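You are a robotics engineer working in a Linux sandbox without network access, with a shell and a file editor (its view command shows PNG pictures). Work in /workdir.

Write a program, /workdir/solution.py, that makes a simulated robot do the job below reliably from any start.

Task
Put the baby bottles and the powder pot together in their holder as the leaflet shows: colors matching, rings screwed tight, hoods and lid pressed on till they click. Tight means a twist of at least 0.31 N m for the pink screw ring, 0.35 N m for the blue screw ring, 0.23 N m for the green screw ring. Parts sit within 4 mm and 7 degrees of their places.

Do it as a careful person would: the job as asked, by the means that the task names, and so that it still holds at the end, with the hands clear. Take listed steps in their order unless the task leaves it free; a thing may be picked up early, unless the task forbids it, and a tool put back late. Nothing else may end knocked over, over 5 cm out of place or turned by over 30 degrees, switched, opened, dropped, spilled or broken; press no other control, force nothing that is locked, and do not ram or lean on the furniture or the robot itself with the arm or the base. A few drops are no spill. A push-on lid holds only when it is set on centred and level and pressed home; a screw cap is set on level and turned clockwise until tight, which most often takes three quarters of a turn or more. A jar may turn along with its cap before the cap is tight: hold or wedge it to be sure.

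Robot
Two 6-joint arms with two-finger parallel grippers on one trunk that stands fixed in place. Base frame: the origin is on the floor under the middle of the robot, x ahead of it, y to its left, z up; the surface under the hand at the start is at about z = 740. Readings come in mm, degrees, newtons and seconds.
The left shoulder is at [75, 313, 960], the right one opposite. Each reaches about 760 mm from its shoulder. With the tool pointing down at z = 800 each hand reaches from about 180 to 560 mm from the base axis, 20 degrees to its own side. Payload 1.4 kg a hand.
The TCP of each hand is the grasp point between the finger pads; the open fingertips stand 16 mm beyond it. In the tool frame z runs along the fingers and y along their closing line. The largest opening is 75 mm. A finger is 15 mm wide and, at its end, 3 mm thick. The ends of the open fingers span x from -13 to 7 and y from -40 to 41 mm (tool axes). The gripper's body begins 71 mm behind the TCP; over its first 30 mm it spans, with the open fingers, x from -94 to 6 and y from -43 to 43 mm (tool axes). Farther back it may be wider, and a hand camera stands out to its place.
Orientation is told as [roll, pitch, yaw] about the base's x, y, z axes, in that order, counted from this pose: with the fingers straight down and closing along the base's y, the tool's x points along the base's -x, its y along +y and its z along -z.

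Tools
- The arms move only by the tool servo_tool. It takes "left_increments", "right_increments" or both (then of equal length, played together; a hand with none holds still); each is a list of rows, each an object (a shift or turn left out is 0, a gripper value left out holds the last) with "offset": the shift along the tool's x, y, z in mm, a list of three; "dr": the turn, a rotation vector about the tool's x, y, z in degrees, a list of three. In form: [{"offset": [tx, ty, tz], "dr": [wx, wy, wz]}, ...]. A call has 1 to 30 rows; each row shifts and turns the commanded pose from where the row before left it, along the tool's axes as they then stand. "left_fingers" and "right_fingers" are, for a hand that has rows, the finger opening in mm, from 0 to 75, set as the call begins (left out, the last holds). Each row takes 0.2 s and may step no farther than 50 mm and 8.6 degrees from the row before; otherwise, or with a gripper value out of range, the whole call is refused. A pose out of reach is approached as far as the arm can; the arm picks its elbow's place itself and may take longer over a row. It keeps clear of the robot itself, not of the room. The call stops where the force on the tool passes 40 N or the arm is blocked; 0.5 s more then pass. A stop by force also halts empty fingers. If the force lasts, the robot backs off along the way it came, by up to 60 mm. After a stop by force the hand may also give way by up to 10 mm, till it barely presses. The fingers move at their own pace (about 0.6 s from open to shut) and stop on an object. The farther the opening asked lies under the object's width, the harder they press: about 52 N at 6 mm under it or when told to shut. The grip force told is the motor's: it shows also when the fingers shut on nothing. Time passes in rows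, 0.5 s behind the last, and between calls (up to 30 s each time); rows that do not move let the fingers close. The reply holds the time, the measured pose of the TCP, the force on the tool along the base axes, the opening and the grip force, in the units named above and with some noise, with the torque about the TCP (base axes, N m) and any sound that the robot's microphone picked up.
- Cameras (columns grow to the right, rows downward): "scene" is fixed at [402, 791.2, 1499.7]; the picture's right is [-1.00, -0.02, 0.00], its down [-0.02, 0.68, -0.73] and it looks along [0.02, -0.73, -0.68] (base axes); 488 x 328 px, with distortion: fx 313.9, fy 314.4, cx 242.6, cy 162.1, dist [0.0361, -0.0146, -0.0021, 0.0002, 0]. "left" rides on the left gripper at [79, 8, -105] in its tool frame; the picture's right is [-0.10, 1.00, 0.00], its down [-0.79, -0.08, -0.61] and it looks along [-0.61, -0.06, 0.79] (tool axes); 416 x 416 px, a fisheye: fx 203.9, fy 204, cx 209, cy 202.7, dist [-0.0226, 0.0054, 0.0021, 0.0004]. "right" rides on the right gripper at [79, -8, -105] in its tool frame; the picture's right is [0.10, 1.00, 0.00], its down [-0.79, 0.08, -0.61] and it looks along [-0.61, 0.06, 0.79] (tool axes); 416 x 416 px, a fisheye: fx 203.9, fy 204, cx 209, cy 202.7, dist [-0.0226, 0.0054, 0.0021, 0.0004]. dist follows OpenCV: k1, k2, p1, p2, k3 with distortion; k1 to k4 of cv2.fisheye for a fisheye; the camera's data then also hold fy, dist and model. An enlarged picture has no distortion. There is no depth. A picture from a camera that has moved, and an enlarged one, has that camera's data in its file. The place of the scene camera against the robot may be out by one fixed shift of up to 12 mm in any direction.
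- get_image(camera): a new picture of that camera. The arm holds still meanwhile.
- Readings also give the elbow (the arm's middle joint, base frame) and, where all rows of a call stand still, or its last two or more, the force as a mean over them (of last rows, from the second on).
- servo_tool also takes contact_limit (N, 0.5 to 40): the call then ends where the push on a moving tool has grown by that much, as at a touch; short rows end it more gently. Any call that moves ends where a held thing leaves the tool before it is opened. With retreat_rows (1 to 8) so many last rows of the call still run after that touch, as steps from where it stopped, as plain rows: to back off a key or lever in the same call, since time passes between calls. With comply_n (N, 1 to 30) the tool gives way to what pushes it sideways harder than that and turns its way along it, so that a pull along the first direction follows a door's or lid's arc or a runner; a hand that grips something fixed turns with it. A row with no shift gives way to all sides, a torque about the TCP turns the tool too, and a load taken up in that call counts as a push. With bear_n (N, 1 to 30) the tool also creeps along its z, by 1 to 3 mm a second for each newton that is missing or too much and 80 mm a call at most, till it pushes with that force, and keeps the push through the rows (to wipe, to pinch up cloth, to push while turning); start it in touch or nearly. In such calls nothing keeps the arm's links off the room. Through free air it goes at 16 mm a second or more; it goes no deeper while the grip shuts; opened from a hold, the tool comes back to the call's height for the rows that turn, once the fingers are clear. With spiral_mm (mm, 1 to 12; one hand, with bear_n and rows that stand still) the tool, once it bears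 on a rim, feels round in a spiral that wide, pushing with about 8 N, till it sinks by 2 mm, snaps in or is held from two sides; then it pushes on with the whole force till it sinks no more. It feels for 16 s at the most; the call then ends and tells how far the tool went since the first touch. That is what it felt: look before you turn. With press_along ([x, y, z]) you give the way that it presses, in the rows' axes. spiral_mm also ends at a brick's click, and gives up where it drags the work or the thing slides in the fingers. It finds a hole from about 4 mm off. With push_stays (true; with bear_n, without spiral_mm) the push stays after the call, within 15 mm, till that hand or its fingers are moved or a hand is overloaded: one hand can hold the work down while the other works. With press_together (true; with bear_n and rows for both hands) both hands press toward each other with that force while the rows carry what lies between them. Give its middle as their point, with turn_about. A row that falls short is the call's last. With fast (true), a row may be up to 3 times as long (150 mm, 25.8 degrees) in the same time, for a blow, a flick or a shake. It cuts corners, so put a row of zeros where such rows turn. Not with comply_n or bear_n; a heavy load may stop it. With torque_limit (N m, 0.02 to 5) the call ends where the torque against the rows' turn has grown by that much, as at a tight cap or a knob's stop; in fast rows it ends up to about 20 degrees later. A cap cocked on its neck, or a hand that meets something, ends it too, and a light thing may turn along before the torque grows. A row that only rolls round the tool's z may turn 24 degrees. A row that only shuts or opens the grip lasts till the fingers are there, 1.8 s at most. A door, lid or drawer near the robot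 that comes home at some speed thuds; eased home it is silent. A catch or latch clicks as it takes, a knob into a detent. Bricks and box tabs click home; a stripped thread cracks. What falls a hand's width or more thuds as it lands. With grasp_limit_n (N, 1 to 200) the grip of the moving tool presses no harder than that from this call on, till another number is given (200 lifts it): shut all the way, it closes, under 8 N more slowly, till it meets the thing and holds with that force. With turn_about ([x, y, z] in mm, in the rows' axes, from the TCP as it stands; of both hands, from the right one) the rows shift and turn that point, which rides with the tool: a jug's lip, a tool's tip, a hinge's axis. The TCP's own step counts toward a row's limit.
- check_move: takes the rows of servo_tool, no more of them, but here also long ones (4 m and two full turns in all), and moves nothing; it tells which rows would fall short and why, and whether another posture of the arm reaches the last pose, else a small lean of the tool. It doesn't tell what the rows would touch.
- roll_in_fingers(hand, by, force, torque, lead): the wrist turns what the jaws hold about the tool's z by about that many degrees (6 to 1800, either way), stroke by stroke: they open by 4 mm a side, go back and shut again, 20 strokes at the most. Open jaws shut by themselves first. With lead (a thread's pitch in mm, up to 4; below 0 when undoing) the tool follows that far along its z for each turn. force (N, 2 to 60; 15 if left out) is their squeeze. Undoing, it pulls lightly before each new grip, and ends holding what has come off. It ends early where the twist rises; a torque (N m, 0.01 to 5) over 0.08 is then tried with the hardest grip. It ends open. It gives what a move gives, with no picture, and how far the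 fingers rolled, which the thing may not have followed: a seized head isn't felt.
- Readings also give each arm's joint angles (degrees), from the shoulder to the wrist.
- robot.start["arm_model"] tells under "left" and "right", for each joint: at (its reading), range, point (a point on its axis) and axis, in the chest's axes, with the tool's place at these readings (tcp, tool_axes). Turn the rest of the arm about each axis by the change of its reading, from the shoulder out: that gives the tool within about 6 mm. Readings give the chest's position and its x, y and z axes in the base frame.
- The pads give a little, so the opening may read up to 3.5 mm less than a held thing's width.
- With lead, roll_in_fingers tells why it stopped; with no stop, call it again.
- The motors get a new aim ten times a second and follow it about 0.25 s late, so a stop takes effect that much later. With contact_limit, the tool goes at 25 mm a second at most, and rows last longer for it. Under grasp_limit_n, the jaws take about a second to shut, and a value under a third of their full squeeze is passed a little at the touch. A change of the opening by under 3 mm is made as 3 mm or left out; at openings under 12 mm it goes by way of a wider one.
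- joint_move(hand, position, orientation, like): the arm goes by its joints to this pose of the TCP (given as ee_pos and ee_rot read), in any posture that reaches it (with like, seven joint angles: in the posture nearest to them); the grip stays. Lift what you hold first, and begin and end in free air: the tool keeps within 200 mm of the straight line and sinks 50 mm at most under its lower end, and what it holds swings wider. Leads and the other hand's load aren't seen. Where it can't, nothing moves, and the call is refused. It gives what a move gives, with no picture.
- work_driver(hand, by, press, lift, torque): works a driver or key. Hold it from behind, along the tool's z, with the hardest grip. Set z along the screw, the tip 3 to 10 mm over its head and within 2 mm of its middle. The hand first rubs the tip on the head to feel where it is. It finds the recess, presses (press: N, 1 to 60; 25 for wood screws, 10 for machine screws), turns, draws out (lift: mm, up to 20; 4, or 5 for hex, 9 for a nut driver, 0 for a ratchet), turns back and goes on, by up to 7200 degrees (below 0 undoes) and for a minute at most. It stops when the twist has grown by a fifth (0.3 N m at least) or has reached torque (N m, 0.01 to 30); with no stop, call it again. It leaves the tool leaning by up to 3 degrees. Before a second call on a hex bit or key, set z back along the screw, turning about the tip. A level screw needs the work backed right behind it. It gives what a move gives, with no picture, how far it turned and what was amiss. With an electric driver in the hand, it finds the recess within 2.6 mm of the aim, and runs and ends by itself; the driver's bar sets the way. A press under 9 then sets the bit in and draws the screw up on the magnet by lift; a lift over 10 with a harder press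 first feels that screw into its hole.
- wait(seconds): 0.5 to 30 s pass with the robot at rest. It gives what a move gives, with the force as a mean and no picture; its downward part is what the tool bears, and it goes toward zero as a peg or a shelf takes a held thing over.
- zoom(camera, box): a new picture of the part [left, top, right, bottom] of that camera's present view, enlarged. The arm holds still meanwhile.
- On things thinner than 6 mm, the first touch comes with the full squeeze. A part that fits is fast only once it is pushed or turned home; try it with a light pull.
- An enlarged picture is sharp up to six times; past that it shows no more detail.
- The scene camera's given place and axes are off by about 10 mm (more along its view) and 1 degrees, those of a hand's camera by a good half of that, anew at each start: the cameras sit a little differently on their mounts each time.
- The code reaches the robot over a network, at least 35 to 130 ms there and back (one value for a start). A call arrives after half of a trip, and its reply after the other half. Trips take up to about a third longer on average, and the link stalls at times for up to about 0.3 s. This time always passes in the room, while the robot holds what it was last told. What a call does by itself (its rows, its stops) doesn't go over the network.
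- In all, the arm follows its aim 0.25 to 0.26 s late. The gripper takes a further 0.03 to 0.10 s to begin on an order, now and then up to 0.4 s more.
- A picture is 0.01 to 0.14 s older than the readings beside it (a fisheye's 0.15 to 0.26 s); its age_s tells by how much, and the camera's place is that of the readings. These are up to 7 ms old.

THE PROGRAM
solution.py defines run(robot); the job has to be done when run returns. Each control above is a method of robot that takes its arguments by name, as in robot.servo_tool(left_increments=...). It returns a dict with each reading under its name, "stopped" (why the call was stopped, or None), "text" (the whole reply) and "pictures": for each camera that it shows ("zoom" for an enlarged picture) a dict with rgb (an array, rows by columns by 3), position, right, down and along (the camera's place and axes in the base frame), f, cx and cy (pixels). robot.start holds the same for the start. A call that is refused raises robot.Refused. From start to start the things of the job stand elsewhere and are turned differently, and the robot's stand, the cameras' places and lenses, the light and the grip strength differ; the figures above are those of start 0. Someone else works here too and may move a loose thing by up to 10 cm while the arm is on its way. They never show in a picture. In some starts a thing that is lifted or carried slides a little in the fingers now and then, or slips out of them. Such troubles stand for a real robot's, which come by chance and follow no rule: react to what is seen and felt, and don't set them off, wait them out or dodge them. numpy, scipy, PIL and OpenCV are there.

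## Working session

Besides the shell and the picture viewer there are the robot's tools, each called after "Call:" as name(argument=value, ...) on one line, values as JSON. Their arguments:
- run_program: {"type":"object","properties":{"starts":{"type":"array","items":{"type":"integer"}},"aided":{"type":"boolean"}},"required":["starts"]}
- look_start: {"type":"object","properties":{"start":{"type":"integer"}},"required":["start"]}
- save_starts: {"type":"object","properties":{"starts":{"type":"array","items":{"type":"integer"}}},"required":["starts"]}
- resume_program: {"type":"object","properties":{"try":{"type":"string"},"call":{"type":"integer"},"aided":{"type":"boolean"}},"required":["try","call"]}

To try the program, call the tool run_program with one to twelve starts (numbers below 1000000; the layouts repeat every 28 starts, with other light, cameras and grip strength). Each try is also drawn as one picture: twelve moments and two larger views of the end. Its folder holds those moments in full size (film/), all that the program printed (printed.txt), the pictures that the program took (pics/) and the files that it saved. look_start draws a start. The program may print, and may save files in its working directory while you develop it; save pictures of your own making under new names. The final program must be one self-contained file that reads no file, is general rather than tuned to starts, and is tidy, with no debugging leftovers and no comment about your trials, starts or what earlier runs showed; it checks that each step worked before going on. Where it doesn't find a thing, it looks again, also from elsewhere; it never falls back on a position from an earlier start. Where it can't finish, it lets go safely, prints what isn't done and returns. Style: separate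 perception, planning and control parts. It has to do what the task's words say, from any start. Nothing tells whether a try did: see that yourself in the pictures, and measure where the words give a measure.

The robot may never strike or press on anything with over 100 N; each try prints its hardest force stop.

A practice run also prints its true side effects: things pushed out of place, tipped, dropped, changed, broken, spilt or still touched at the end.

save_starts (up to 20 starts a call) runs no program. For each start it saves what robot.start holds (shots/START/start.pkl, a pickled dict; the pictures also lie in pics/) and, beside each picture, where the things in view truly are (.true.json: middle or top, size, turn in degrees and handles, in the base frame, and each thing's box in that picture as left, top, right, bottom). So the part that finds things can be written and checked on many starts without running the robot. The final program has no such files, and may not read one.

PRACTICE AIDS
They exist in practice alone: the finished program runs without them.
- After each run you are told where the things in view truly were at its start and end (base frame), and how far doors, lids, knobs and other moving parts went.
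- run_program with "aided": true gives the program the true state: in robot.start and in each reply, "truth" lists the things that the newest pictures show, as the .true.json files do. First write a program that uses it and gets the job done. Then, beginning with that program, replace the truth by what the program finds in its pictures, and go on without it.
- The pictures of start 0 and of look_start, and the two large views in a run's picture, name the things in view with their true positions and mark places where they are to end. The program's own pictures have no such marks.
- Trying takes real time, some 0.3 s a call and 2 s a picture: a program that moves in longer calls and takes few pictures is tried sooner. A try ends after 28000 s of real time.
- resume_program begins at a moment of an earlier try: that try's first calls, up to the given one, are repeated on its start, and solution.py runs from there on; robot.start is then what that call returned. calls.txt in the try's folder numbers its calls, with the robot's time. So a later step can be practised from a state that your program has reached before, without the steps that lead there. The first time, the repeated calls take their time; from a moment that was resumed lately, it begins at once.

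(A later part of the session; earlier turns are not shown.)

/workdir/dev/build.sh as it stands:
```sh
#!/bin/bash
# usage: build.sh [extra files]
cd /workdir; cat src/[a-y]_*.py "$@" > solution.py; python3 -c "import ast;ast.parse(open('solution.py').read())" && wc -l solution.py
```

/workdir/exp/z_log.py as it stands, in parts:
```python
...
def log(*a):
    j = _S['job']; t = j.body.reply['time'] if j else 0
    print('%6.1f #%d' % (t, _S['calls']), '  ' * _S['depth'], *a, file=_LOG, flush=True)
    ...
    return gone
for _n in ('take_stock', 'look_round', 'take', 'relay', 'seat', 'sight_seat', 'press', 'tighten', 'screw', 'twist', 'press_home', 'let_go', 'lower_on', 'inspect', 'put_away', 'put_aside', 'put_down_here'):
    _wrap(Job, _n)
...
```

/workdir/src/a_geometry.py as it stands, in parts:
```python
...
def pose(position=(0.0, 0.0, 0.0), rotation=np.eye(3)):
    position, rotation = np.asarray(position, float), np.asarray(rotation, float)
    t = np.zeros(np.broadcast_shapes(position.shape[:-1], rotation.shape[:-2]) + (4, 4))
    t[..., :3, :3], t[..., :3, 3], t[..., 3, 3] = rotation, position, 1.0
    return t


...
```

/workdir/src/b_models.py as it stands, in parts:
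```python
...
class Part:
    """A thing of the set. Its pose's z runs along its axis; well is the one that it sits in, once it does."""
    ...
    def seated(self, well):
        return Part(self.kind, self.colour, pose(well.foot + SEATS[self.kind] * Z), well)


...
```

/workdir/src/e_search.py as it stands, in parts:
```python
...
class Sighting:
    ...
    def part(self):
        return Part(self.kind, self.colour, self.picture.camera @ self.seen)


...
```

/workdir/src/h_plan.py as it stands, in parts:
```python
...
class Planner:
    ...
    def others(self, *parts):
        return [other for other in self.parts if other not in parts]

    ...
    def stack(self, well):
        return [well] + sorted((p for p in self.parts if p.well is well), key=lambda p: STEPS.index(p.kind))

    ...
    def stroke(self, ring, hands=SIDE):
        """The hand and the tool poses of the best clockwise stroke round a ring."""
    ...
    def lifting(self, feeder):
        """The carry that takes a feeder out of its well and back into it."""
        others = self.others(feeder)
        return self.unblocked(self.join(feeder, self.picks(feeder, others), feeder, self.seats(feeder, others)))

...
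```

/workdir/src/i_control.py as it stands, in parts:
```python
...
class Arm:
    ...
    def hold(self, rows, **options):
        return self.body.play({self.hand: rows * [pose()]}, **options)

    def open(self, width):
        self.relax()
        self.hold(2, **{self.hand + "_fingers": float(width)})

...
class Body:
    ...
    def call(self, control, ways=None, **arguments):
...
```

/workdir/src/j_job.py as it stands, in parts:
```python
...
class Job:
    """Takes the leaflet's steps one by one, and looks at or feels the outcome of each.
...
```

```bash
cd /workdir && cat src/b_models.py && cat dev/pl.py dev/rel.py dev/stat.py dev/lg.sh
```

```text
# =============================================================================
# Models of the parts and of the gripper
# =============================================================================

def box(xs, ys, zs):
    return list(itertools.product(xs, ys, zs))


def along(corners, spacing):
    """Points about evenly spread along a polyline, with its direction at each."""
    corners = np.asarray(corners, float)
    points, tangents = [], []
    for a, b in zip(corners, corners[1:]):
        count = max(1, int(round(length(b - a) / spacing)))
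        points.append(a + np.outer((np.arange(count) + 0.5) / count, b - a))
        tangents.append(np.tile(unit(b - a), (count, 1)))
    return np.vstack(points), np.vstack(tangents)


class Shape:
    """A body of revolution. Its profile runs (radius, height) from the bottom, round the outside.

    painted lists the profile's segments that bear the part's colour (all, if left out), faint those on which it
    only shows from close by. The largest patch of that colour has its middle at the height mark and shows an area
    of about patch mm2; vivid tells how saturated it looks. bulk is the profile of what else must not be touched.
    soft is the width at which a part is gripped that gives in the fingers.
    """
    HALO = 50
    SWELL = 1.012   # colours bleed, so that a part looks a little wider than it is

    def __init__(self, profile, patch, mark, painted=None, faint=(), centre=None, bulk=(), vivid=1.0, soft=0.0):
        self.profile = np.array(profile, float) * [self.SWELL, 1.0]
        self.start, self.end = self.profile[:-1], self.profile[1:]
        step = unit(self.end - self.start)
        self.normal = np.c_[step[:, 1], -step[:, 0]]
        count = len(self.start)
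        self.painted = np.isin(np.arange(count), range(count) if painted is None else painted)
        self.faint = np.isin(np.arange(count), faint)
        self.radius, self.height = self.profile.max(0)
        self.middle, self.span = self.height / 2 * Z, np.hypot(self.radius, self.height / 2)
        self.patch, self.mark, self.vivid, self.soft = patch, mark * Z, vivid, soft
        self.centre = (self.height / 2 if centre is None else centre) * Z
        rim = np.vstack([along(line, 0.5)[0] for line in (profile, bulk) if len(line)])
        widths = np.full(int(self.height) + 2 * self.HALO, -1.0)
        np.maximum.at(widths, np.round(rim[:, 1]).astype(int) + self.HALO, rim[:, 0])
        self.reach = widths.max()
        self.distances = ndimage.distance_transform_edt(np.arange(self.reach + self.HALO) > widths[:, None] + 0.5)
        levels = np.flatnonzero(widths >= 0)
        levels = np.unique(np.r_[levels[::15], levels[-1], np.flatnonzero(widths == self.reach)[[0, -1]]])
        self.skin = np.vstack([widths[z] * direction(np.arange(0, 360, 30)) + (z - self.HALO) * Z for z in levels])

    def distance(self, points):
        """About how far points in the shape's own frame lie from it."""
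        z, r = points[..., 2] + self.HALO + 0.5, np.hypot(points[..., 0], points[..., 1]) + 0.5
        near_z, near_r = np.clip(z, 0, len(self.distances) - 1), np.minimum(r, self.distances.shape[1] - 1)
        return self.distances[near_z.astype(int), near_r.astype(int)] + np.maximum(np.abs(z - near_z), r - near_r)

    def hit(self, eye, rays):
        """For each ray from the eye: its multiple at the first hit (inf if none) and the segment."""
        (r0, z0), (r1, z1) = self.start.T, self.end.T
        level = z0 == z1
        slope = (r1 - r0) / np.where(level, 1.0, z1 - z0)
        rise = np.where(np.abs(rays[:, 2:]) < 1e-9, 1e-9, rays[:, 2:])
        at_eye = r0 + slope * (eye[2] - z0)
        a = np.sum(rays[:, :2] ** 2, 1)[:, None] - (slope * rise) ** 2
        b = (rays[:, :2] @ eye[:2])[:, None] - slope * rise * at_eye
        c = eye[:2] @ eye[:2] - at_eye ** 2
        root = np.sqrt(np.where(b * b - a * c >= 0, b * b - a * c, np.nan))
        a = np.where(np.abs(a) < 1e-12, 1e-12, a)
        t = np.stack([(-b - root) / a, (-b + root) / a])
        z = eye[2] + t * rise
        t = np.where((t > 0) & ((z - z0) * (z - z1) <= 0), t, np.inf).min(0)
        plane = (z0 - eye[2]) / rise
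        r = np.hypot(eye[0] + plane * rays[:, :1], eye[1] + plane * rays[:, 1:2])
        t = np.where(level, np.where((plane > 0) & ((r - r0) * (r - r1) <= 0), plane, np.inf), t)
        return t.min(1), t.argmin(1)

    def edges(self, eye, spacing):
        """Points and tangents of the rims and outlines that may show from the eye."""
        points, tangents = [], []
        for i in range(1, len(self.start)):
            r, z = self.profile[i]
            before, after = self.normal[i - 1], self.normal[i]
            ring = direction(np.linspace(0, 360, int(np.clip(6.3 * r / spacing, 8, 90)), endpoint=False))
            rim = r * ring + z * Z
            sight = eye - rim
            faces = [n[0] * np.sum(ring * sight, 1) + n[1] * sight[:, 2] > 0 for n in (before, after)]
            marked = before @ after < 0.75 or self.painted[i - 1] != self.painted[i]
            shows = (faces[0] != faces[1]) | (faces[0] & marked)
            points.append(rim[shows])
            tangents.append(np.cross(Z, ring[shows]))
        for a, b, n in zip(self.start, self.end, self.normal):
            if n[0] < 0.05:
                continue
            cosine = (n[0] * a[0] + n[1] * (a[1] - eye[2])) / (n[0] * max(length(eye[:2]), 1e-6))
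            count = int(min(length(b - a) / spacing, 30))
            if abs(cosine) < 1 and count:
                r, z = (a + np.outer((np.arange(count) + 0.5) / count, b - a)).T
                for sign in (-1, 1):
                    out = direction(heading(eye) + sign * np.degrees(np.arccos(cosine)))
                    points.append(np.outer(r, out) + np.outer(z, Z))
                    tangents.append(np.tile(unit((b - a)[0] * out + (b - a)[1] * Z), (count, 1)))
        return np.vstack(points), np.vstack(tangents)


# A feeder is a bottle with its vent, teat and ring on, once the ring is screwed down.
SHAPES = {
    "bottle": Shape([(0, 0), (24.4, 0), (25.9, 1.5), (25.9, 11.5), (26.1, 18.5), (26, 70.2), (26.1, 81.7),
                     (26, 85.5), (17.9, 98), (17.9, 112), (15.9, 112), (15.9, 98), (0, 98)],
                    560, 76, painted=[3, 5], centre=80, bulk=[(26, 0), (26, 92)], vivid=0.6),
    "pot": Shape([(0, 0), (24.5, 0), (26, 1.5), (26, 52), (21.8, 52), (21.8, 61), (18.6, 61), (18.6, 52),
                  (0, 52)], 3200, 32, centre=50),
    "vent": Shape([(0, 0), (2.5, 0.6), (3.9, 3.3), (3.9, 79.3), (11.1, 79.3), (14.1, 85), (17, 85), (17, 90),
                   (8.55, 90), (8.55, 98.2), (7.2, 100.2), (0, 100.2)], 1050, 72, centre=87.5),
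    "teat": Shape([(0, 0), (17.5, 0), (17.5, 2.5), (13.4, 2.5), (13.4, 12), (12.4, 15.7), (10, 19.5), (7, 23),
                   (5.5, 27), (5.1, 28.5), (5.6, 31.5), (3.5, 36), (0, 36)],
                  700, 11, painted=range(3, 12), faint=range(3), centre=8, soft=27.1),
    "ring": Shape([(19, 0), (26, 0), (26, 13.3), (21.9, 13.3), (21.9, 21.5), (14.3, 21.5), (14.3, 13.3),
                   (19, 13.3), (19, 0)], 1900, 11, centre=15),
    "feeder": Shape([(0, 0), (24.4, 0), (25.9, 1.5), (25.9, 11.5), (26.1, 18.5), (26, 70.2), (26.1, 81.7), (26, 85.5),
                     (17.9, 98), (17.9, 101.3), (26, 101.3), (26, 114.6), (21.9, 114.6), (21.9, 122.8), (13.4, 122.8),
                     (13.4, 129), (10, 136.5), (5.5, 144), (5.6, 148.5), (3.5, 153), (0, 153)],
                    1500, 112, painted=[3, 5, 9, 10, 11, 12, 13], centre=108, bulk=[(26, 0), (26, 110)], vivid=0.7),
    "hood": Shape([(0, 0), (26, 0), (25.4, 41), (23, 43), (12, 44.5), (0, 45)], 3000, 23, centre=30, soft=50.8),
    "lid": Shape([(0, 0), (26, 0), (26, 11), (25, 12), (0, 12)], 2200, 6),
    "well": Shape([(27.2, 0), (32, 0), (32, 26), (30, 26), (27.2, 23.5), (27.2, 0)], 2200, 13, centre=20,
                  bulk=[(50, -8), (50, 0)]),
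}
PLATE = 8.0
WELL_PITCH = 80.0
WELL_ORDER = ("pink", "blue", "green", "yellow")
WELL_OFFSETS = WELL_PITCH * (np.arange(4) - 1.5)
BOTTLE_COLOURS = WELL_ORDER[:3]
# The leaflet's order, and how high over its well's floor each part ends.
SEATS = {"pot": 0.0, "bottle": 0.0, "vent": 27.0, "teat": 117.0, "feeder": 0.0, "ring": 101.3, "lid": 52.0,
         "hood": 114.6}
STEPS = list(SEATS)
STACKS = {**dict.fromkeys(BOTTLE_COLOURS, ("bottle", "vent", "teat", "ring", "hood")), "yellow": ("pot", "lid")}
OWN_COLOURS = {"pot": "cream", "vent": "teal", "teat": "amber"}


def kit(stacks):
    """The kind and colour of each part that the stacks are made of."""
    return [(kind, OWN_COLOURS.get(kind, colour)) for colour, kinds in stacks.items() for kind in ("well", *kinds)]


KIT = kit(STACKS)


@dataclass(eq=False)
class Part:
    """A thing of the set. Its pose's z runs along its axis; well is the one that it sits in, once it does."""
    kind: str
    colour: str
    pose: np.ndarray
    well: "Part" = None

    @property
    def shape(self):
        return SHAPES[self.kind]

    @property
    def foot(self):
        return self.pose[:3, 3]

    @property
    def centre(self):
        return apply(self.pose, self.shape.centre)

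    @property
    def axis(self):
        return self.pose[:3, 2]

    @property
    def skin(self):
        return apply(self.pose, self.shape.skin)

    @property
    def name(self):
        return f"{self.colour} {self.kind}"

    @property
    def loose(self):
        return self.kind != "well" and self.well is None

    @property
    def frame(self):
        """The pose with its y level, and upright if it nearly is. A well keeps its x along the holder."""
        if self.axis[2] > 0.97:
            return pose(self.centre - self.shape.centre, about(2, heading(self.pose[:3, 0]) * (self.kind == "well")))
        return pose(self.foot, about(2, heading(self.axis)) @ about(1, angle_between(self.axis, Z)))

    def at(self, place, fixed=False):
        """A copy at another pose; a fixed one doesn't count as loose."""
        return Part(self.kind, self.colour, place, self.well or (self if fixed else None))

    def seated(self, well):
        return Part(self.kind, self.colour, pose(well.foot + SEATS[self.kind] * Z), well)


class Block:
    """A convex body, given by its corners."""

    def __init__(self, corners):
        self.middle = np.mean(corners, 0)
        self.span = length(corners - self.middle).max()
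        self.planes = np.unique(ConvexHull(corners).equations.round(6), axis=0)

    def hit(self, eye, rays):
        toward = rays @ self.planes[:, :3].T
        t = -(self.planes[:, :3] @ eye + self.planes[:, 3]) / np.where(np.abs(toward) < 1e-9, 1e-9, toward)
        enter, leave = np.where(toward < 0, t, -np.inf).max(1), np.where(toward >= 0, t, np.inf).min(1)
        return np.where((enter < leave) & (enter > 0), enter, np.inf), np.zeros(len(rays), int)


# One finger in tool axes, with y counted outward from its pad. The edges are those that its camera sees.
FINGER_EDGES = ([(-45.3, 1.9, -30), (-35.1, 1.2, -19), (-25, 0.5, -8), (-17.8, 0, 0), (-13.4, 0, 5), (-7.9, 0, 12)],
                [(7.5, 0.5, 13), (7.5, 2, 13)],
                [(7.5, 2.5, 11), (7.7, 3.5, 4), (7.4, 5, -3), (7.4, 6.7, -13), (8.3, 12, -28), (8.2, 18.3, -43)])
FINGER_PIECES = (box([-8, 8], [-0.3, 3], [14]) + box([-30, 8], [-0.3, 7.2], [-13]),
                 box([-30, 8], [0, 7.2], [-13]) + box([-96, 9], [1, 28], [-58, -72]) + box([-96], [1, 12], [-46]))
PALM = (Block(box([-96, 10], [-48, 48], [-103, -62])), Block(box([-75, -12], [-32, 32], [-230, -100])))
FINGERTIP = 15.0
WIDEST = 75.0


def finger_points(points, opening):
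    """Points of one finger as they lie on both fingers at an opening."""
    shifted_out = np.asarray(points, float) + opening / 2 * Y
    return np.vstack([shifted_out, shifted_out * [1, -1, 1]])


def gripper_blocks(opening):
    pieces = [half for piece in FINGER_PIECES for half in np.split(finger_points(piece, opening), 2)]
    return [Block(piece) for piece in pieces] + list(PALM)


# Sections of a finger as (z, lowest x, thickness).
FINGER_SECTIONS = ((FINGERTIP, -7, 2.5), (7, -12, 3), (-2, -19, 5), (-11, -28, 6.5), (-20, -36, 9), (-30, -45, 12),
                   (-35, -62, 14), (-40, -79, 17), (-46, -96, 20), (-58, -96, 28))


def body_distance(points):
    """About how far points lie from the robot's mast, from its deck and from the bases of its arms."""
    x, y, z = np.moveaxis(points, -1, 0)
    deck, base = np.stack([x - 176, z - 854]), np.stack([np.hypot(x - 60, np.abs(y) - 300) - 72, z - 1000])
    return np.min([x - 110] + [np.hypot(*np.maximum(d, 0)) + np.minimum(d.max(0), 0) for d in (deck, base)], 0)


def gripper_balls(hand, opening):
    """Middles (tool axes) and radii of balls that together stand for the fingers, palm, wrist and camera."""
    finger = [(x, y, z) for z, low, thickness in FINGER_SECTIONS
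              for x in np.linspace(low, 8, int((8 - low) / 13) + 2) for y in (0, thickness)]
    palm = box(np.linspace(-86, 0, 6), np.linspace(-38, 38, 5), [-72, -93])
    wrist = box([-44], [0], [-125, -166, -200])
    camera = [(x, 8 * SIDE[hand], -126) for x in (15, 35, 55)] + [(82, 8 * SIDE[hand], -122)]
    radii = 2 * len(finger) * [0] + len(palm) * [11] + len(wrist) * [38] + [14, 14, 14, 18]
    return np.vstack([finger_points(finger, opening), palm, wrist, camera]), np.array(radii, float)
from lib import *
def setup(s):
    arms,pics=load_survey(s,cal=True); P=old_parts(s); f=f'/workdir/dev/room{s}.pkl'
    if os.path.exists(f):
        room=Room.__new__(Room); room.__dict__=pickle.load(open(f,'rb')); room.forget(P)
    else:
        room=Room(pics,P); pickle.dump(room.__dict__|{'distances':None},open(f,'wb'))
    for p in P:
        if p.kind=='vent' and p.centre[2]<757.3: p.pose=shifted(p.pose,(757.3-p.centre[2])*Z)
    return Planner({h:a.model for h,a in arms.items()},room,P)
def lean_of(T): return np.degrees(np.arctan2(-T[2,0],-T[2,2]))*-1*-1
def simulate(s,verbose=False):
    t0=time.time(); pl=setup(s); log=[]; n=[0]; Q={h:pl.models[h].joints(pose([230,470*SIDE[h],1000],tool_rotation(0,0))) for h in SIDE}
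    def do(c,tag):
        p=c.part; H=c.handling; m=pl.models[c.hand]; T=p.frame@c.grasp; n[0]+=1
        load=pl.wells if p.kind=='well' else [p]
        a=m.joints(shifted(T,approach_height(p)*Z)); b=m.joints(shifted(c.end,(H.lift if c.goal.well else approach_height(c.goal))*Z))
        pl.route(c.hand,Q[c.hand],a,H.opening,pl.parts,np.zeros((0,3)))
        pl.route(c.hand,a,b,H.width,pl.others(*load),apply(inverse(T),np.vstack([x.skin for x in load]))); Q[c.hand]=b
        ln=lambda T:np.degrees(np.arcsin(-T[2,0]))
        log.append('%s%s:%s%s(%d,%d|%.0f)'%(tag,c.hand[0].upper(),p.colour[0],p.kind+'*'*(H is not HANDLING[p.kind]),ln(T),ln(c.end),c.cost)+('' if c.goal.well else '>%d,%d'%tuple(c.goal.centre[:2])))
        M=c.goal.pose@inverse(p.pose)
        for x in load: x.pose=M@x.pose
        p.well=c.goal.well
    try:
        for _ in range(12):
            c=pl.holder_carry()
            if not c: break
            do(c,'h')
        for _ in range(12):
            c=pl.rescue()
            if not c: break
            do(c,'r')
        for kind in STEPS:
            while True:
                left=[p for p in pl.parts if p.kind==kind and p.loose]
                if not left: break
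                p=min(left,key=lambda p:strain(p.centre).min()); hops=0
                while p.loose:
                    log.append('?'+p.name); c=pl.next_carry(p,hops); log.pop(); do(c,''); hops+=c.part is p
                    if n[0]>60: raise Mishap('loop')
                if kind=='ring':
                    h,st,T,ax=pl.stroke(p); log.append('[%s %d@%d%s]'%(h[0],10*len(st)-10,np.degrees(np.arcsin(-st[0][2,0])),'' if ax@np.cross(Z,p.well.pose[:3,0])>0 else ' OUT'))
        res='ok'
    except Mishap as e: res='FAIL '+str(e)+' '+' '.join(log[-2:])
    print(s,res,n[0],'carries %.0fs'%(time.time()-t0),' '.join(l for l in log if verbose or 'well' in l or l[0]=='['),flush=True)
    return pl
if __name__=='__main__':
    for s in map(int,sys.argv[2:]): simulate(s,sys.argv[1]=='v')
import sys,pickle,re
for run in sys.argv[1:]:
    f=open(f'/workdir/runs/{run}/looks.pkl','rb'); L=[]
    while True:
        try: L.append(pickle.load(f))
        except Exception: break
    T={}
    for l in open(f'/workdir/runs/{run}/log.txt'):
        m=re.match(r' *([\d.]+) #.*pic(\d+)',l)
        if m: T.setdefault(int(m[2]),float(m[1]))
    for c in ('pink','blue','green'):
        out=[];last=None
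        for l in L:
            d={t['name']:t for t in l['truth'] or []}; r,b=d.get(c+' screw ring'),d.get(c+' baby bottle')
            if r and b and abs(r['centre'][2]-860)<3 and abs(r['centre'][0]-b['centre'][0])<8:
                v=(b['yaw']-r['yaw'])%360
                if v!=last: out.append('%d@%s'%(v,'%.0f'%T[l['n']] if l['n'] in T else 'p%d'%l['n']))
                last=v
        print(run,c,' '.join(out))
import sys,re,glob,collections
D=collections.defaultdict(list); I=collections.defaultdict(list)
for pat in sys.argv[1:]:
  for f in sorted(glob.glob(f'/workdir/runs/{pat}*/log.txt')):
    kind=None; L=open(f).read().split('\n')
    for i,l in enumerate(L):
        m=re.search(r'take [LR] Carry\(\w+ \w+ (\w+)@',l)
        if m: kind=m[1]
        m=re.search(r'lowered \[(.*)\]',l)
        if m: v=[float(x) for x in m[1].split()]; D[kind].append('%.0f%s'%(v[2],'' if 'True' in L[i-1] else '!'))
        if re.search(r' inspect [LR]',l):
            m=re.search(r'/(\d+) d\[(.*?)\] score (\S+)',L[i+1])
            if m: v=[float(x) for x in m[2].split()]; I[kind].append('%.0f,%.0f,%s,%s'%((v[0]**2+v[1]**2)**.5,v[2],m[1],m[3][2:3]))
for k in D: print(k,'lowered',' '.join(D[k]))
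for k in I: print(k,'inspect(xy,z,tilt,score)',' '.join(I[k]))
#!/bin/bash
# lg.sh run pattern before after [max]; only the best of several fits of one picture is shown
f=/workdir/runs/$1/log.txt; [ -f $f ] || f=$(ls /workdir/runs/$1*/log.txt | head -1)
python3 - "$f" <<'P' | grep -m${5:-1} -B$3 -A$4 -E "$2" | cut -c1-${W:-200}
import sys,re
L=[re.sub(r' M \[[^]]*\]|(left|right)_fingers=0|\.0\b|array','',re.sub(r' +',' ',l).replace('[ ','[').replace(' ]',']')).replace('grasp_limit_n','g').replace('fit_tilted','ft').strip() for l in open(sys.argv[1])]
out=[]
for l in L:
    m=re.search(r'~ ft (pic\d+).*score (\S+)',l)
    if m and out:
        p=re.search(r'~ ft (pic\d+).*score (\S+)',out[-1])
        if p and p[1]==m[1]:
            if float(m[2])>float(p[2]): out[-1]=l
            out[-1]=out[-1].rstrip('+')+'+'
            continue
    out.append(l)
try: print('\n'.join(out))
except BrokenPipeError: pass
P
```

```bash
cd /workdir && cat > exp/zz.py <<'E'

def yaws(job, arm, tag, colour):
    T=job.body.call('get_image',camera='scene').get('truth')
    if not T: return
    d={t['name']:t for t in T}
    r,b=d.get(colour+' screw ring'),d.get(colour+' baby bottle')
    s = 'TRUE %s' % tag
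    if r and b: s+=' ring %s tilt %s/%s yaw %s/%s rel %s' % (r['centre'],r['tilt'],b['tilt'],r['yaw'],b['yaw'],(b['yaw']-r['yaw'])%360)
    else: s+=' '+str(list(d))[:200]
    log(s)
_tw = Job.twist
def _twist(self, arm):
    c=self.hold.part.colour
    if AIDED: yaws(self, arm, 'before', c)
    r = _tw(self, arm)
    if AIDED: yaws(self, arm, 'after', c)
    return r
Job.twist = _twist
E
sed -i "s/'tighten', 'screw', 'twist',/'tighten', 'screw_down', 'steady', 'twist',/" exp/z_log.py
python3 - <<'E'
import re
p='/workdir/dev/pl.py'; s=open(p).read()
s=s.replace("""                    h,st,T,ax=pl.stroke(p); log.append('[%s %d@%d%s]'%(h[0],10*len(st)-10,np.degrees(np.arcsin(-st[0][2,0])),'' if ax@np.cross(Z,p.well.pose[:3,0])>0 else ' OUT'))""",
"""                    h,st=pl.stroke(p); log.append('[%s %d@%d]'%(h[0],10*len(st)-10,np.degrees(np.arcsin(-st[0][2,0]))))
                    w=p.well; fd=Part('feeder',p.colour,pose()).seated(w); pl.parts[:]=pl.others(*pl.stack(w)[1:])+[fd]; pl.stacks[p.colour]=('feeder','hood')
                    c=pl.lifting(fd); log.append('[lift %s %s %d|%.0f]'%(c.hand[0],c.part.kind,np.degrees(np.arcsin(-c.end[2,0])),c.cost))""")
open(p,'w').write(s)
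E
dev/build.sh exp/z_log.py exp/zz.py; grep -n "strip\|feeder" src/[cdef]_*.py | head -20
```

```text
2724 solution.py
src/e_search.py:10:                "ring": [(90, 26), (180, 21.5)], "lid": [(180, 12)], "feeder": [(90, 26)]}
```

Call:
run_program(starts=[1,2,20,4], aided=true)

```text
start 1: the program ran to its end; ended at 623 s after 370 calls; force stops 0; side effects: bb ring0 is still touched; picture: runs/044_start1/film.png
truly, at the start (base frame, mm): bottle holder middle [484.0, -30.0, 757.0], turned -90.0 degrees; pink baby bottle middle [417.0, 215.0, 796.0], turned 59.0 degrees; vent tube middle [631.0, -349.0, 756.0], turned 135.0 degrees; rubber teat middle [376.0, -79.0, 758.0], turned 10.0 degrees; blue baby bottle middle [558.0, 289.0, 796.0], turned -125.0 degrees; vent tube middle [385.0, -349.0, 752.0], turned 47.0 degrees; rubber teat middle [453.0, -449.0, 758.0], turned 89.0 degrees; green baby bottle middle [601.0, -70.0, 796.0], turned -53.0 degrees; vent tube middle [604.0, -208.0, 752.0], turned 24.0 degrees; rubber teat middle [652.0, -276.0, 758.0], turned -88.0 degrees; milk powder pot middle [438.0, 354.0, 770.0], turned 147.0 degrees; pink screw ring middle [317.0, -151.0, 751.0], turned 71.0 degrees; pink bottle hood middle [507.0, 457.0, 762.0], turned 156.0 degrees; blue screw ring middle [615.0, -160.0, 751.0], turned -176.0 degrees; blue bottle hood middle [291.0, 431.0, 762.0], turned -160.0 degrees; green screw ring middle [283.0, -301.0, 751.0], turned -179.0 degrees
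truly, at the end (base frame, mm): bottle holder middle [400.0, 0.0, 757.0], turned -40.0 degrees; pink baby bottle middle [353.0, -70.0, 884.0], turned 69.0 degrees; vent tube middle [371.0, 26.0, 825.0], turned 169.0 degrees; rubber teat middle [338.0, -18.0, 942.0], turned 32.0 degrees; blue baby bottle middle [371.0, 27.0, 804.0], turned -125.0 degrees; vent tube middle [433.0, -25.0, 825.0], turned 100.0 degrees; rubber teat middle [433.0, -25.0, 883.0], turned 97.0 degrees; green baby bottle middle [432.0, -25.0, 804.0], turned -29.0 degrees; rubber teat middle [371.0, 26.0, 883.0], turned -82.0 degrees; milk powder pot middle [494.0, -77.0, 779.0], turned 111.0 degrees; pink screw ring middle [342.0, -33.0, 925.0], turned -147.0 degrees; pink bottle hood middle [507.0, 457.0, 762.0], turned 156.0 degrees; blue screw ring middle [615.0, -160.0, 751.0], turned -176.0 degrees; blue bottle hood middle [291.0, 431.0, 762.0], turned -160.0 degrees; green screw ring middle [283.0, -301.0, 751.0], turned -179.0 degrees; green bottle hood middle [571.0, 189.0, 762.0], turned -102.0 degrees
^^^^^^^^^^^^^^^^^^^^^^^^^^^^^^^^^^^^^^^^^^^^^^^^^^
  File "solution.py", line 2637, in g
    r = f(*a, **k); s = show(r, *a)
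  File "solution.py", line 1218, in fit_tilted
    fit = fit_parts(picture, [part], search, spread, tilt, others, axes, pivot)
  File "solution.py", line 2637, in g
    r = f(*a, **k); s = show(r, *a)
                        ~~~~^^^^^^^
  File "solution.py", line 2644, in <lambda>
    _wrapf('fit_parts', lambda r, pic, parts, *a: not pic.lens.fisheye and (len(parts) > 1 or parts[0].kind == 'well' or tuple(a[1]) == (10, 10, 2.0)) and _S['job'] and _S['job'].planner and '%s %s %s d%s' % (_fmt(pic), [p.kind for p in parts], _fmt(r), (apply(r.motion, parts[-1].centre) - parts[-1].centre).round(1)))
                                                                                                                         ~~~~~^^^^^^
TypeError: 'int' object is not iterable

Not done: yellow lid, green hood, pink hood, blue ring, green ring, blue hood, pink feeder
time 623 calls 370 cpu 112

start 2: the program ran to its end; ended at 658 s after 387 calls; force stops 0; side effects: bb ring2 is still touched; picture: runs/044_start2/film.png
truly, at the start (base frame, mm): bottle holder middle [460.0, 12.0, 757.0], turned -89.0 degrees; pink baby bottle middle [360.0, 172.0, 796.0], turned 95.0 degrees; vent tube middle [591.0, -400.0, 752.0], turned 7.0 degrees; rubber teat middle [557.0, -181.0, 758.0], turned -104.0 degrees; blue baby bottle middle [352.0, -50.0, 796.0], turned 70.0 degrees; vent tube middle [459.0, -330.0, 752.0], turned -79.0 degrees; rubber teat middle [334.0, -320.0, 758.0], turned -177.0 degrees; green baby bottle middle [553.0, 429.0, 796.0], turned -143.0 degrees; vent tube middle [385.0, -177.0, 752.0], turned 57.0 degrees; rubber teat middle [294.0, -132.0, 758.0], turned -20.0 degrees; milk powder pot middle [477.0, 237.0, 770.0], turned -9.0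 degrees; pink screw ring middle [581.0, -41.0, 751.0], turned -2.0 degrees; pink bottle hood middle [331.0, 439.0, 762.0], turned -29.0 degrees; blue screw ring middle [328.0, -237.0, 751.0], turned -63.0 degrees; blue bottle hood middle [322.0, 247.0, 762.0], turned 16.0 degrees; green screw ring middle [453.0, -429.0, 751.0], turned -172.0 degrees
truly, at the end (base frame, mm): bottle holder middle [379.0, -29.0, 757.0], turned -50.0 degrees; pink baby bottle middle [301.0, 63.0, 804.0], turned 80.0 degrees; vent tube middle [389.0, 54.0, 953.0], turned 165.0 degrees; rubber teat middle [355.0, 1.0, 883.0], turned -96.0 degrees; blue baby bottle middle [353.0, 1.0, 804.0], turned 69.0 degrees; vent tube middle [354.0, 1.0, 825.0], turned -116.0 degrees; rubber teat middle [378.0, 16.0, 995.0], turned -139.0 degrees; green baby bottle middle [393.0, 69.0, 939.0], turned -91.0 degrees; vent tube middle [300.0, 63.0, 825.0], turned 119.0 degrees; rubber teat middle [300.0, 63.0, 883.0], turned -22.0 degrees; milk powder pot middle [457.0, -121.0, 779.0], turned -39.0 degrees; pink screw ring middle [581.0, -41.0, 751.0], turned -2.0 degrees; pink bottle hood middle [331.0, 439.0, 762.0], turned -29.0 degrees; blue screw ring middle [328.0, -237.0, 751.0], turned -63.0 degrees; blue bottle hood middle [322.0, 247.0, 762.0], turned 16.0 degrees; green screw ring middle [383.0, 31.0, 979.0], turned 1.0 degrees
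^^^^^^^^^^^^^^^^^^^^^^^^^^^^^^^^^^^^^^^^^^^^^^^^^^
  File "solution.py", line 2637, in g
    r = f(*a, **k); s = show(r, *a)
  File "solution.py", line 1218, in fit_tilted
    fit = fit_parts(picture, [part], search, spread, tilt, others, axes, pivot)
  File "solution.py", line 2637, in g
    r = f(*a, **k); s = show(r, *a)
                        ~~~~^^^^^^^
  File "solution.py", line 2644, in <lambda>
    _wrapf('fit_parts', lambda r, pic, parts, *a: not pic.lens.fisheye and (len(parts) > 1 or parts[0].kind == 'well' or tuple(a[1]) == (10, 10, 2.0)) and _S['job'] and _S['job'].planner and '%s %s %s d%s' % (_fmt(pic), [p.kind for p in parts], _fmt(r), (apply(r.motion, parts[-1].centre) - parts[-1].centre).round(1)))
                                                                                                                         ~~~~~^^^^^^
TypeError: 'int' object is not iterable

Not done: yellow lid, green hood, pink ring, pink hood, blue ring, blue hood, green feeder
time 658 calls 387 cpu 134

start 20: the program ran to its end; ended at 565 s after 320 calls; force stops 0; side effects: bb ring1 is still touched; picture: runs/044_start20/film.png
truly, at the start (base frame, mm): bottle holder middle [393.0, -203.0, 757.0], turned -89.0 degrees; pink baby bottle middle [376.0, 174.0, 796.0], turned -142.0 degrees; vent tube middle [565.0, -282.0, 752.0], turned -114.0 degrees; rubber teat middle [244.0, -109.0, 758.0], turned 109.0 degrees; blue baby bottle middle [345.0, 16.0, 796.0], turned -98.0 degrees; vent tube middle [441.0, -524.0, 756.0], turned -123.0 degrees; rubber teat middle [389.0, -434.0, 758.0], turned 12.0 degrees; green baby bottle middle [290.0, 112.0, 796.0], turned -101.0 degrees; vent tube middle [564.0, -497.0, 752.0], turned -172.0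 degrees; rubber teat middle [321.0, -574.0, 758.0], turned -122.0 degrees; milk powder pot middle [515.0, -174.0, 770.0], turned 19.0 degrees; pink screw ring middle [595.0, -593.0, 751.0], turned 151.0 degrees; pink bottle hood middle [523.0, 172.0, 762.0], turned -131.0 degrees; blue screw ring middle [308.0, -444.0, 751.0], turned 37.0 degrees; blue bottle hood middle [266.0, 12.0, 762.0], turned -115.0 degrees; green screw ring middle [272.0, -333.0, 751.0], turned 86.0 degrees
truly, at the end (base frame, mm): bottle holder middle [393.0, -203.0, 757.0], turned -89.0 degrees; pink baby bottle middle [389.0, -83.0, 804.0], turned -143.0 degrees; vent tube middle [388.0, -83.0, 825.0], turned 56.0 degrees; rubber teat middle [388.0, -83.0, 883.0], turned 109.0 degrees; blue baby bottle middle [347.0, -8.0, 882.0], turned 34.0 degrees; vent tube middle [392.0, -243.0, 825.0], turned -129.0 degrees; rubber teat middle [334.0, -61.0, 939.0], turned -176.0 degrees; green baby bottle middle [393.0, -243.0, 804.0], turned -102.0 degrees; vent tube middle [344.0, -22.0, 897.0], turned -34.0 degrees; rubber teat middle [392.0, -243.0, 883.0], turned -123.0 degrees; milk powder pot middle [395.0, -323.0, 779.0], turned 19.0 degrees; pink screw ring middle [595.0, -593.0, 751.0], turned 151.0 degrees; pink bottle hood middle [523.0, 172.0, 762.0], turned -131.0 degrees; blue screw ring middle [338.0, -45.0, 923.0], turned -15.0 degrees; blue bottle hood middle [266.0, 12.0, 762.0], turned -115.0 degrees; green screw ring middle [272.0, -333.0, 751.0], turned 86.0 degrees
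^^^^^^^^^^^^^^^^^^^^^^^^^^^^^^^^^^^^^^^^^^^^^^^^^^
  File "solution.py", line 2637, in g
    r = f(*a, **k); s = show(r, *a)
  File "solution.py", line 1218, in fit_tilted
    fit = fit_parts(picture, [part], search, spread, tilt, others, axes, pivot)
  File "solution.py", line 2637, in g
    r = f(*a, **k); s = show(r, *a)
                        ~~~~^^^^^^^
  File "solution.py", line 2644, in <lambda>
    _wrapf('fit_parts', lambda r, pic, parts, *a: not pic.lens.fisheye and (len(parts) > 1 or parts[0].kind == 'well' or tuple(a[1]) == (10, 10, 2.0)) and _S['job'] and _S['job'].planner and '%s %s %s d%s' % (_fmt(pic), [p.kind for p in parts], _fmt(r), (apply(r.motion, parts[-1].centre) - parts[-1].centre).round(1)))
                                                                                                                         ~~~~~^^^^^^
TypeError: 'int' object is not iterable

Not done: yellow lid, green hood, pink hood, green ring, pink ring, blue hood, blue feeder
time 565 calls 320 cpu 119

start 4: the program ran to its end; ended at 680 s after 390 calls; force stops 0; side effects: bb ring1 is still touched; picture: runs/044_start4/film.png
truly, at the start (base frame, mm): bottle holder middle [477.0, -186.0, 757.0], turned -91.0 degrees; pink baby bottle middle [608.0, 154.0, 796.0], turned -29.0 degrees; vent tube middle [564.0, -143.0, 752.0], turned 174.0 degrees; rubber teat middle [379.0, -110.0, 758.0], turned -137.0 degrees; blue baby bottle middle [638.0, -23.0, 796.0], turned -93.0 degrees; vent tube middle [394.0, -298.0, 752.0], turned -165.0 degrees; rubber teat middle [370.0, -428.0, 758.0], turned 66.0 degrees; green baby bottle middle [610.0, -211.0, 796.0], turned -175.0 degrees; vent tube middle [642.0, -580.0, 752.0], turned -95.0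 degrees; rubber teat middle [370.0, -345.0, 758.0], turned -73.0 degrees; milk powder pot middle [333.0, -9.0, 770.0], turned 114.0 degrees; pink screw ring middle [623.0, -392.0, 751.0], turned -37.0 degrees; pink bottle hood middle [477.0, 99.0, 762.0], turned 62.0 degrees; blue screw ring middle [366.0, -532.0, 751.0], turned -170.0 degrees; blue bottle hood middle [540.0, 236.0, 762.0], turned 172.0 degrees; green screw ring middle [305.0, -274.0, 751.0], turned 86.0 degrees
truly, at the end (base frame, mm): bottle holder middle [477.0, -187.0, 757.0], turned -91.0 degrees; pink baby bottle middle [481.0, -66.0, 804.0], turned -44.0 degrees; vent tube middle [481.0, -67.0, 825.0], turned 2.0 degrees; rubber teat middle [481.0, -67.0, 883.0], turned -168.0 degrees; blue baby bottle middle [366.0, -11.0, 884.0], turned -24.0 degrees; vent tube middle [358.0, -23.0, 899.0], turned -98.0 degrees; rubber teat middle [476.0, -227.0, 883.0], turned 65.0 degrees; green baby bottle middle [477.0, -227.0, 804.0], turned -176.0 degrees; vent tube middle [476.0, -227.0, 825.0], turned 162.0 degrees; rubber teat middle [335.0, -56.0, 941.0], turned -17.0 degrees; milk powder pot middle [474.0, -306.0, 779.0], turned 114.0 degrees; pink screw ring middle [623.0, -392.0, 751.0], turned -37.0 degrees; pink bottle hood middle [477.0, 99.0, 762.0], turned 62.0 degrees; blue screw ring middle [344.0, -43.0, 924.0], turned 29.0 degrees; blue bottle hood middle [540.0, 236.0, 762.0], turned 172.0 degrees; green screw ring middle [305.0, -274.0, 751.0], turned 86.0 degrees
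^^^^^^^^^^^^^^^^^^^^^^^^^^^^^^^^^^^^^^^^^^^^^^^^^^
  File "solution.py", line 2637, in g
    r = f(*a, **k); s = show(r, *a)
  File "solution.py", line 1218, in fit_tilted
    fit = fit_parts(picture, [part], search, spread, tilt, others, axes, pivot)
  File "solution.py", line 2637, in g
    r = f(*a, **k); s = show(r, *a)
                        ~~~~^^^^^^^
  File "solution.py", line 2644, in <lambda>
    _wrapf('fit_parts', lambda r, pic, parts, *a: not pic.lens.fisheye and (len(parts) > 1 or parts[0].kind == 'well' or tuple(a[1]) == (10, 10, 2.0)) and _S['job'] and _S['job'].planner and '%s %s %s d%s' % (_fmt(pic), [p.kind for p in parts], _fmt(r), (apply(r.motion, parts[-1].centre) - parts[-1].centre).round(1)))
                                                                                                                         ~~~~~^^^^^^
TypeError: 'int' object is not iterable

Not done: pink hood, yellow lid, green hood, green ring, blue hood, pink ring, blue feeder
time 680 calls 390 cpu 103
```

```bash
cd /workdir && sed -i "s/tuple(a\[1\]) == (10, 10, 2.0)/np.array_equal(a[1], (10, 10, 2.0))/" exp/z_log.py && dev/build.sh exp/z_log.py exp/zz.py && W=190 dev/lg.sh 044_start1 "tighten" 0 40 2>/dev/null; grep -c MISHAP runs/044_*/log.txt; python3 dev/stat.py 044
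```

```text
2724 solution.py
596.6 #353 tighten pink feeder@[303.4 74.5 856.]/0
596.6 #353 take L Carry(left pink feeder@[303.4 74.5 856.]/0 lean 0 -> seat [303. 74. 856.] lean 0 cost 0)
601.2 #357 ~ judge pic108 Sight 0.81 pink feeder@[301.1 76.4 859.]/0 d[-2.3 1.9 3.] [pink screw ring [307, 76, 860] yaw -106 tilt 0 z[849, 871]]
604.9 #359 centre [-0.1 2.4 -1.2] -> [-1.1 1.3 -1.3] 1
606.9 #360 . l 6 g=59  T[301.6 76.1 867.9] yaw -40 lean 0 F [-0.04, -0.11, 0.02] w 51.4
608.6 #361 take -> True
608.6 #361 look_at_held L
608.6 #362 ~ ft pic109 pink feeder@[301.8 76.6 923.9]/0 d[0.5 -0.3 0.3] score 0.77 [pink screw ring [307, 77, 925] yaw -106 tilt 0 z[914, 936]]
608.6 #362 look_at_held -> None inside [-0.2 -1.4 116.6] axis [0. 1. -100.]
613.8 #363 look_at_held L
613.8 #364 ~ ft pic110 pink feeder@[338.2 -36.2 925.9]/44 d[-0. 0.2 0.1] score 0.90 [pink screw ring [343, -32, 926] yaw -147 tilt 43 z[894, 957]]
613.8 #364 look_at_held -> None inside [-0.2 -1.3 116.4] axis [0. 1. -100.]
617.8 #366 steady R T[352.1 -87.9 886.1] yaw -74 lean -45
Traceback (most recent call last):
File "solution.py", line 2703, in run
try: job.assemble()
~~~~~~~~~~~~^^
File "solution.py", line 2561, in assemble
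if not self.step():
~~~~~~~~~^^
File "solution.py", line 2683, in _logged_step
return _step(self)
File "solution.py", line 2510, in step
{"ring": self.screw_down, "feeder": self.tighten}.get(part.kind, self.press_home)(part)
~~~~~~~~~~~~~~~~~~~~~~~~~~~~~~~~~~~~~~~~~~~~~~~~~~~~~~~~~~~~~~~~~~~~~~~~~~~~~~~~~^^^^^^
File "solution.py", line 2603, in g
try: r = f(self, *a, **k)
~^^^^^^^^^^^^^^^
File "solution.py", line 2437, in tighten
self.steady(helper, grip)
~~~~~~~~~~~^^^^^^^^^^^^^^
File "solution.py", line 2603, in g
try: r = f(self, *a, **k)
~^^^^^^^^^^^^^^^
File "solution.py", line 2396, in steady
seen, score = ft(helper.close_up([feeder], 12), feeder, self.planner.others(feeder), 14, 8, 2)
~~~~~~~~~~^^^^^^^^^^^^^^^^^^^^^^^^^^^^^^^^^^^^^^^^^^^^^^^^^^^^^^^^^^^^^^^^^^^^^^^^^^^^^^^^^^
File "solution.py", line 2637, in g
r = f(*a, **k); s = show(r, *a)
File "solution.py", line 1218, in ft
fit = fit_parts(picture, [part], search, spread, tilt, others, axes, pivot)
runs/044_start1/log.txt:0
runs/044_start2/log.txt:0
runs/044_start20/log.txt:0
runs/044_start4/log.txt:0
pot lowered 2 2 1 2
bottle lowered 2 2 1 2 2 2 2 2 2 2 21! 25! -6 0
vent lowered 1 4 2 0 3 -7 1 2 3 4 1 3
teat lowered 2 10! 2 5 0 0 9! 0 1 -0 1 12! 3 16! 2 1
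ring lowered 0 0 -0 6
pot inspect(xy,z,tilt,score) 2,2,1,5 1,3,1,6 2,2,0,6 2,3,1,6
bottle inspect(xy,z,tilt,score) 1,2,0,6 2,3,0,8 1,1,1,6 2,3,0,7 2,3,1,7 3,1,1,8 2,2,1,7 1,2,0,8 1,2,0,8 1,2,1,8 3,1,1,6 2,1,1,6
vent inspect(xy,z,tilt,score) 3,2,2,8 3,2,0,7 2,1,1,9 4,-0,2,9 1,4,1,9 2,0,1,8 1,6,0,8 1,3,1,9 2,5,0,8 2,8,10,9 1,6,0,9 2,10,0,9
teat inspect(xy,z,tilt,score) 2,-2,0,7 0,2,1,8 1,2,1,9 1,-1,0,8 1,3,1,8 2,1,1,8 1,-2,0,8 2,-1,0,8 2,-0,0,8 2,2,1,8 0,-1,0,9 2,3,1,8
ring inspect(xy,z,tilt,score) 2,1,0,9 0,1,1,9 3,0,1,8 1,1,1,8
```

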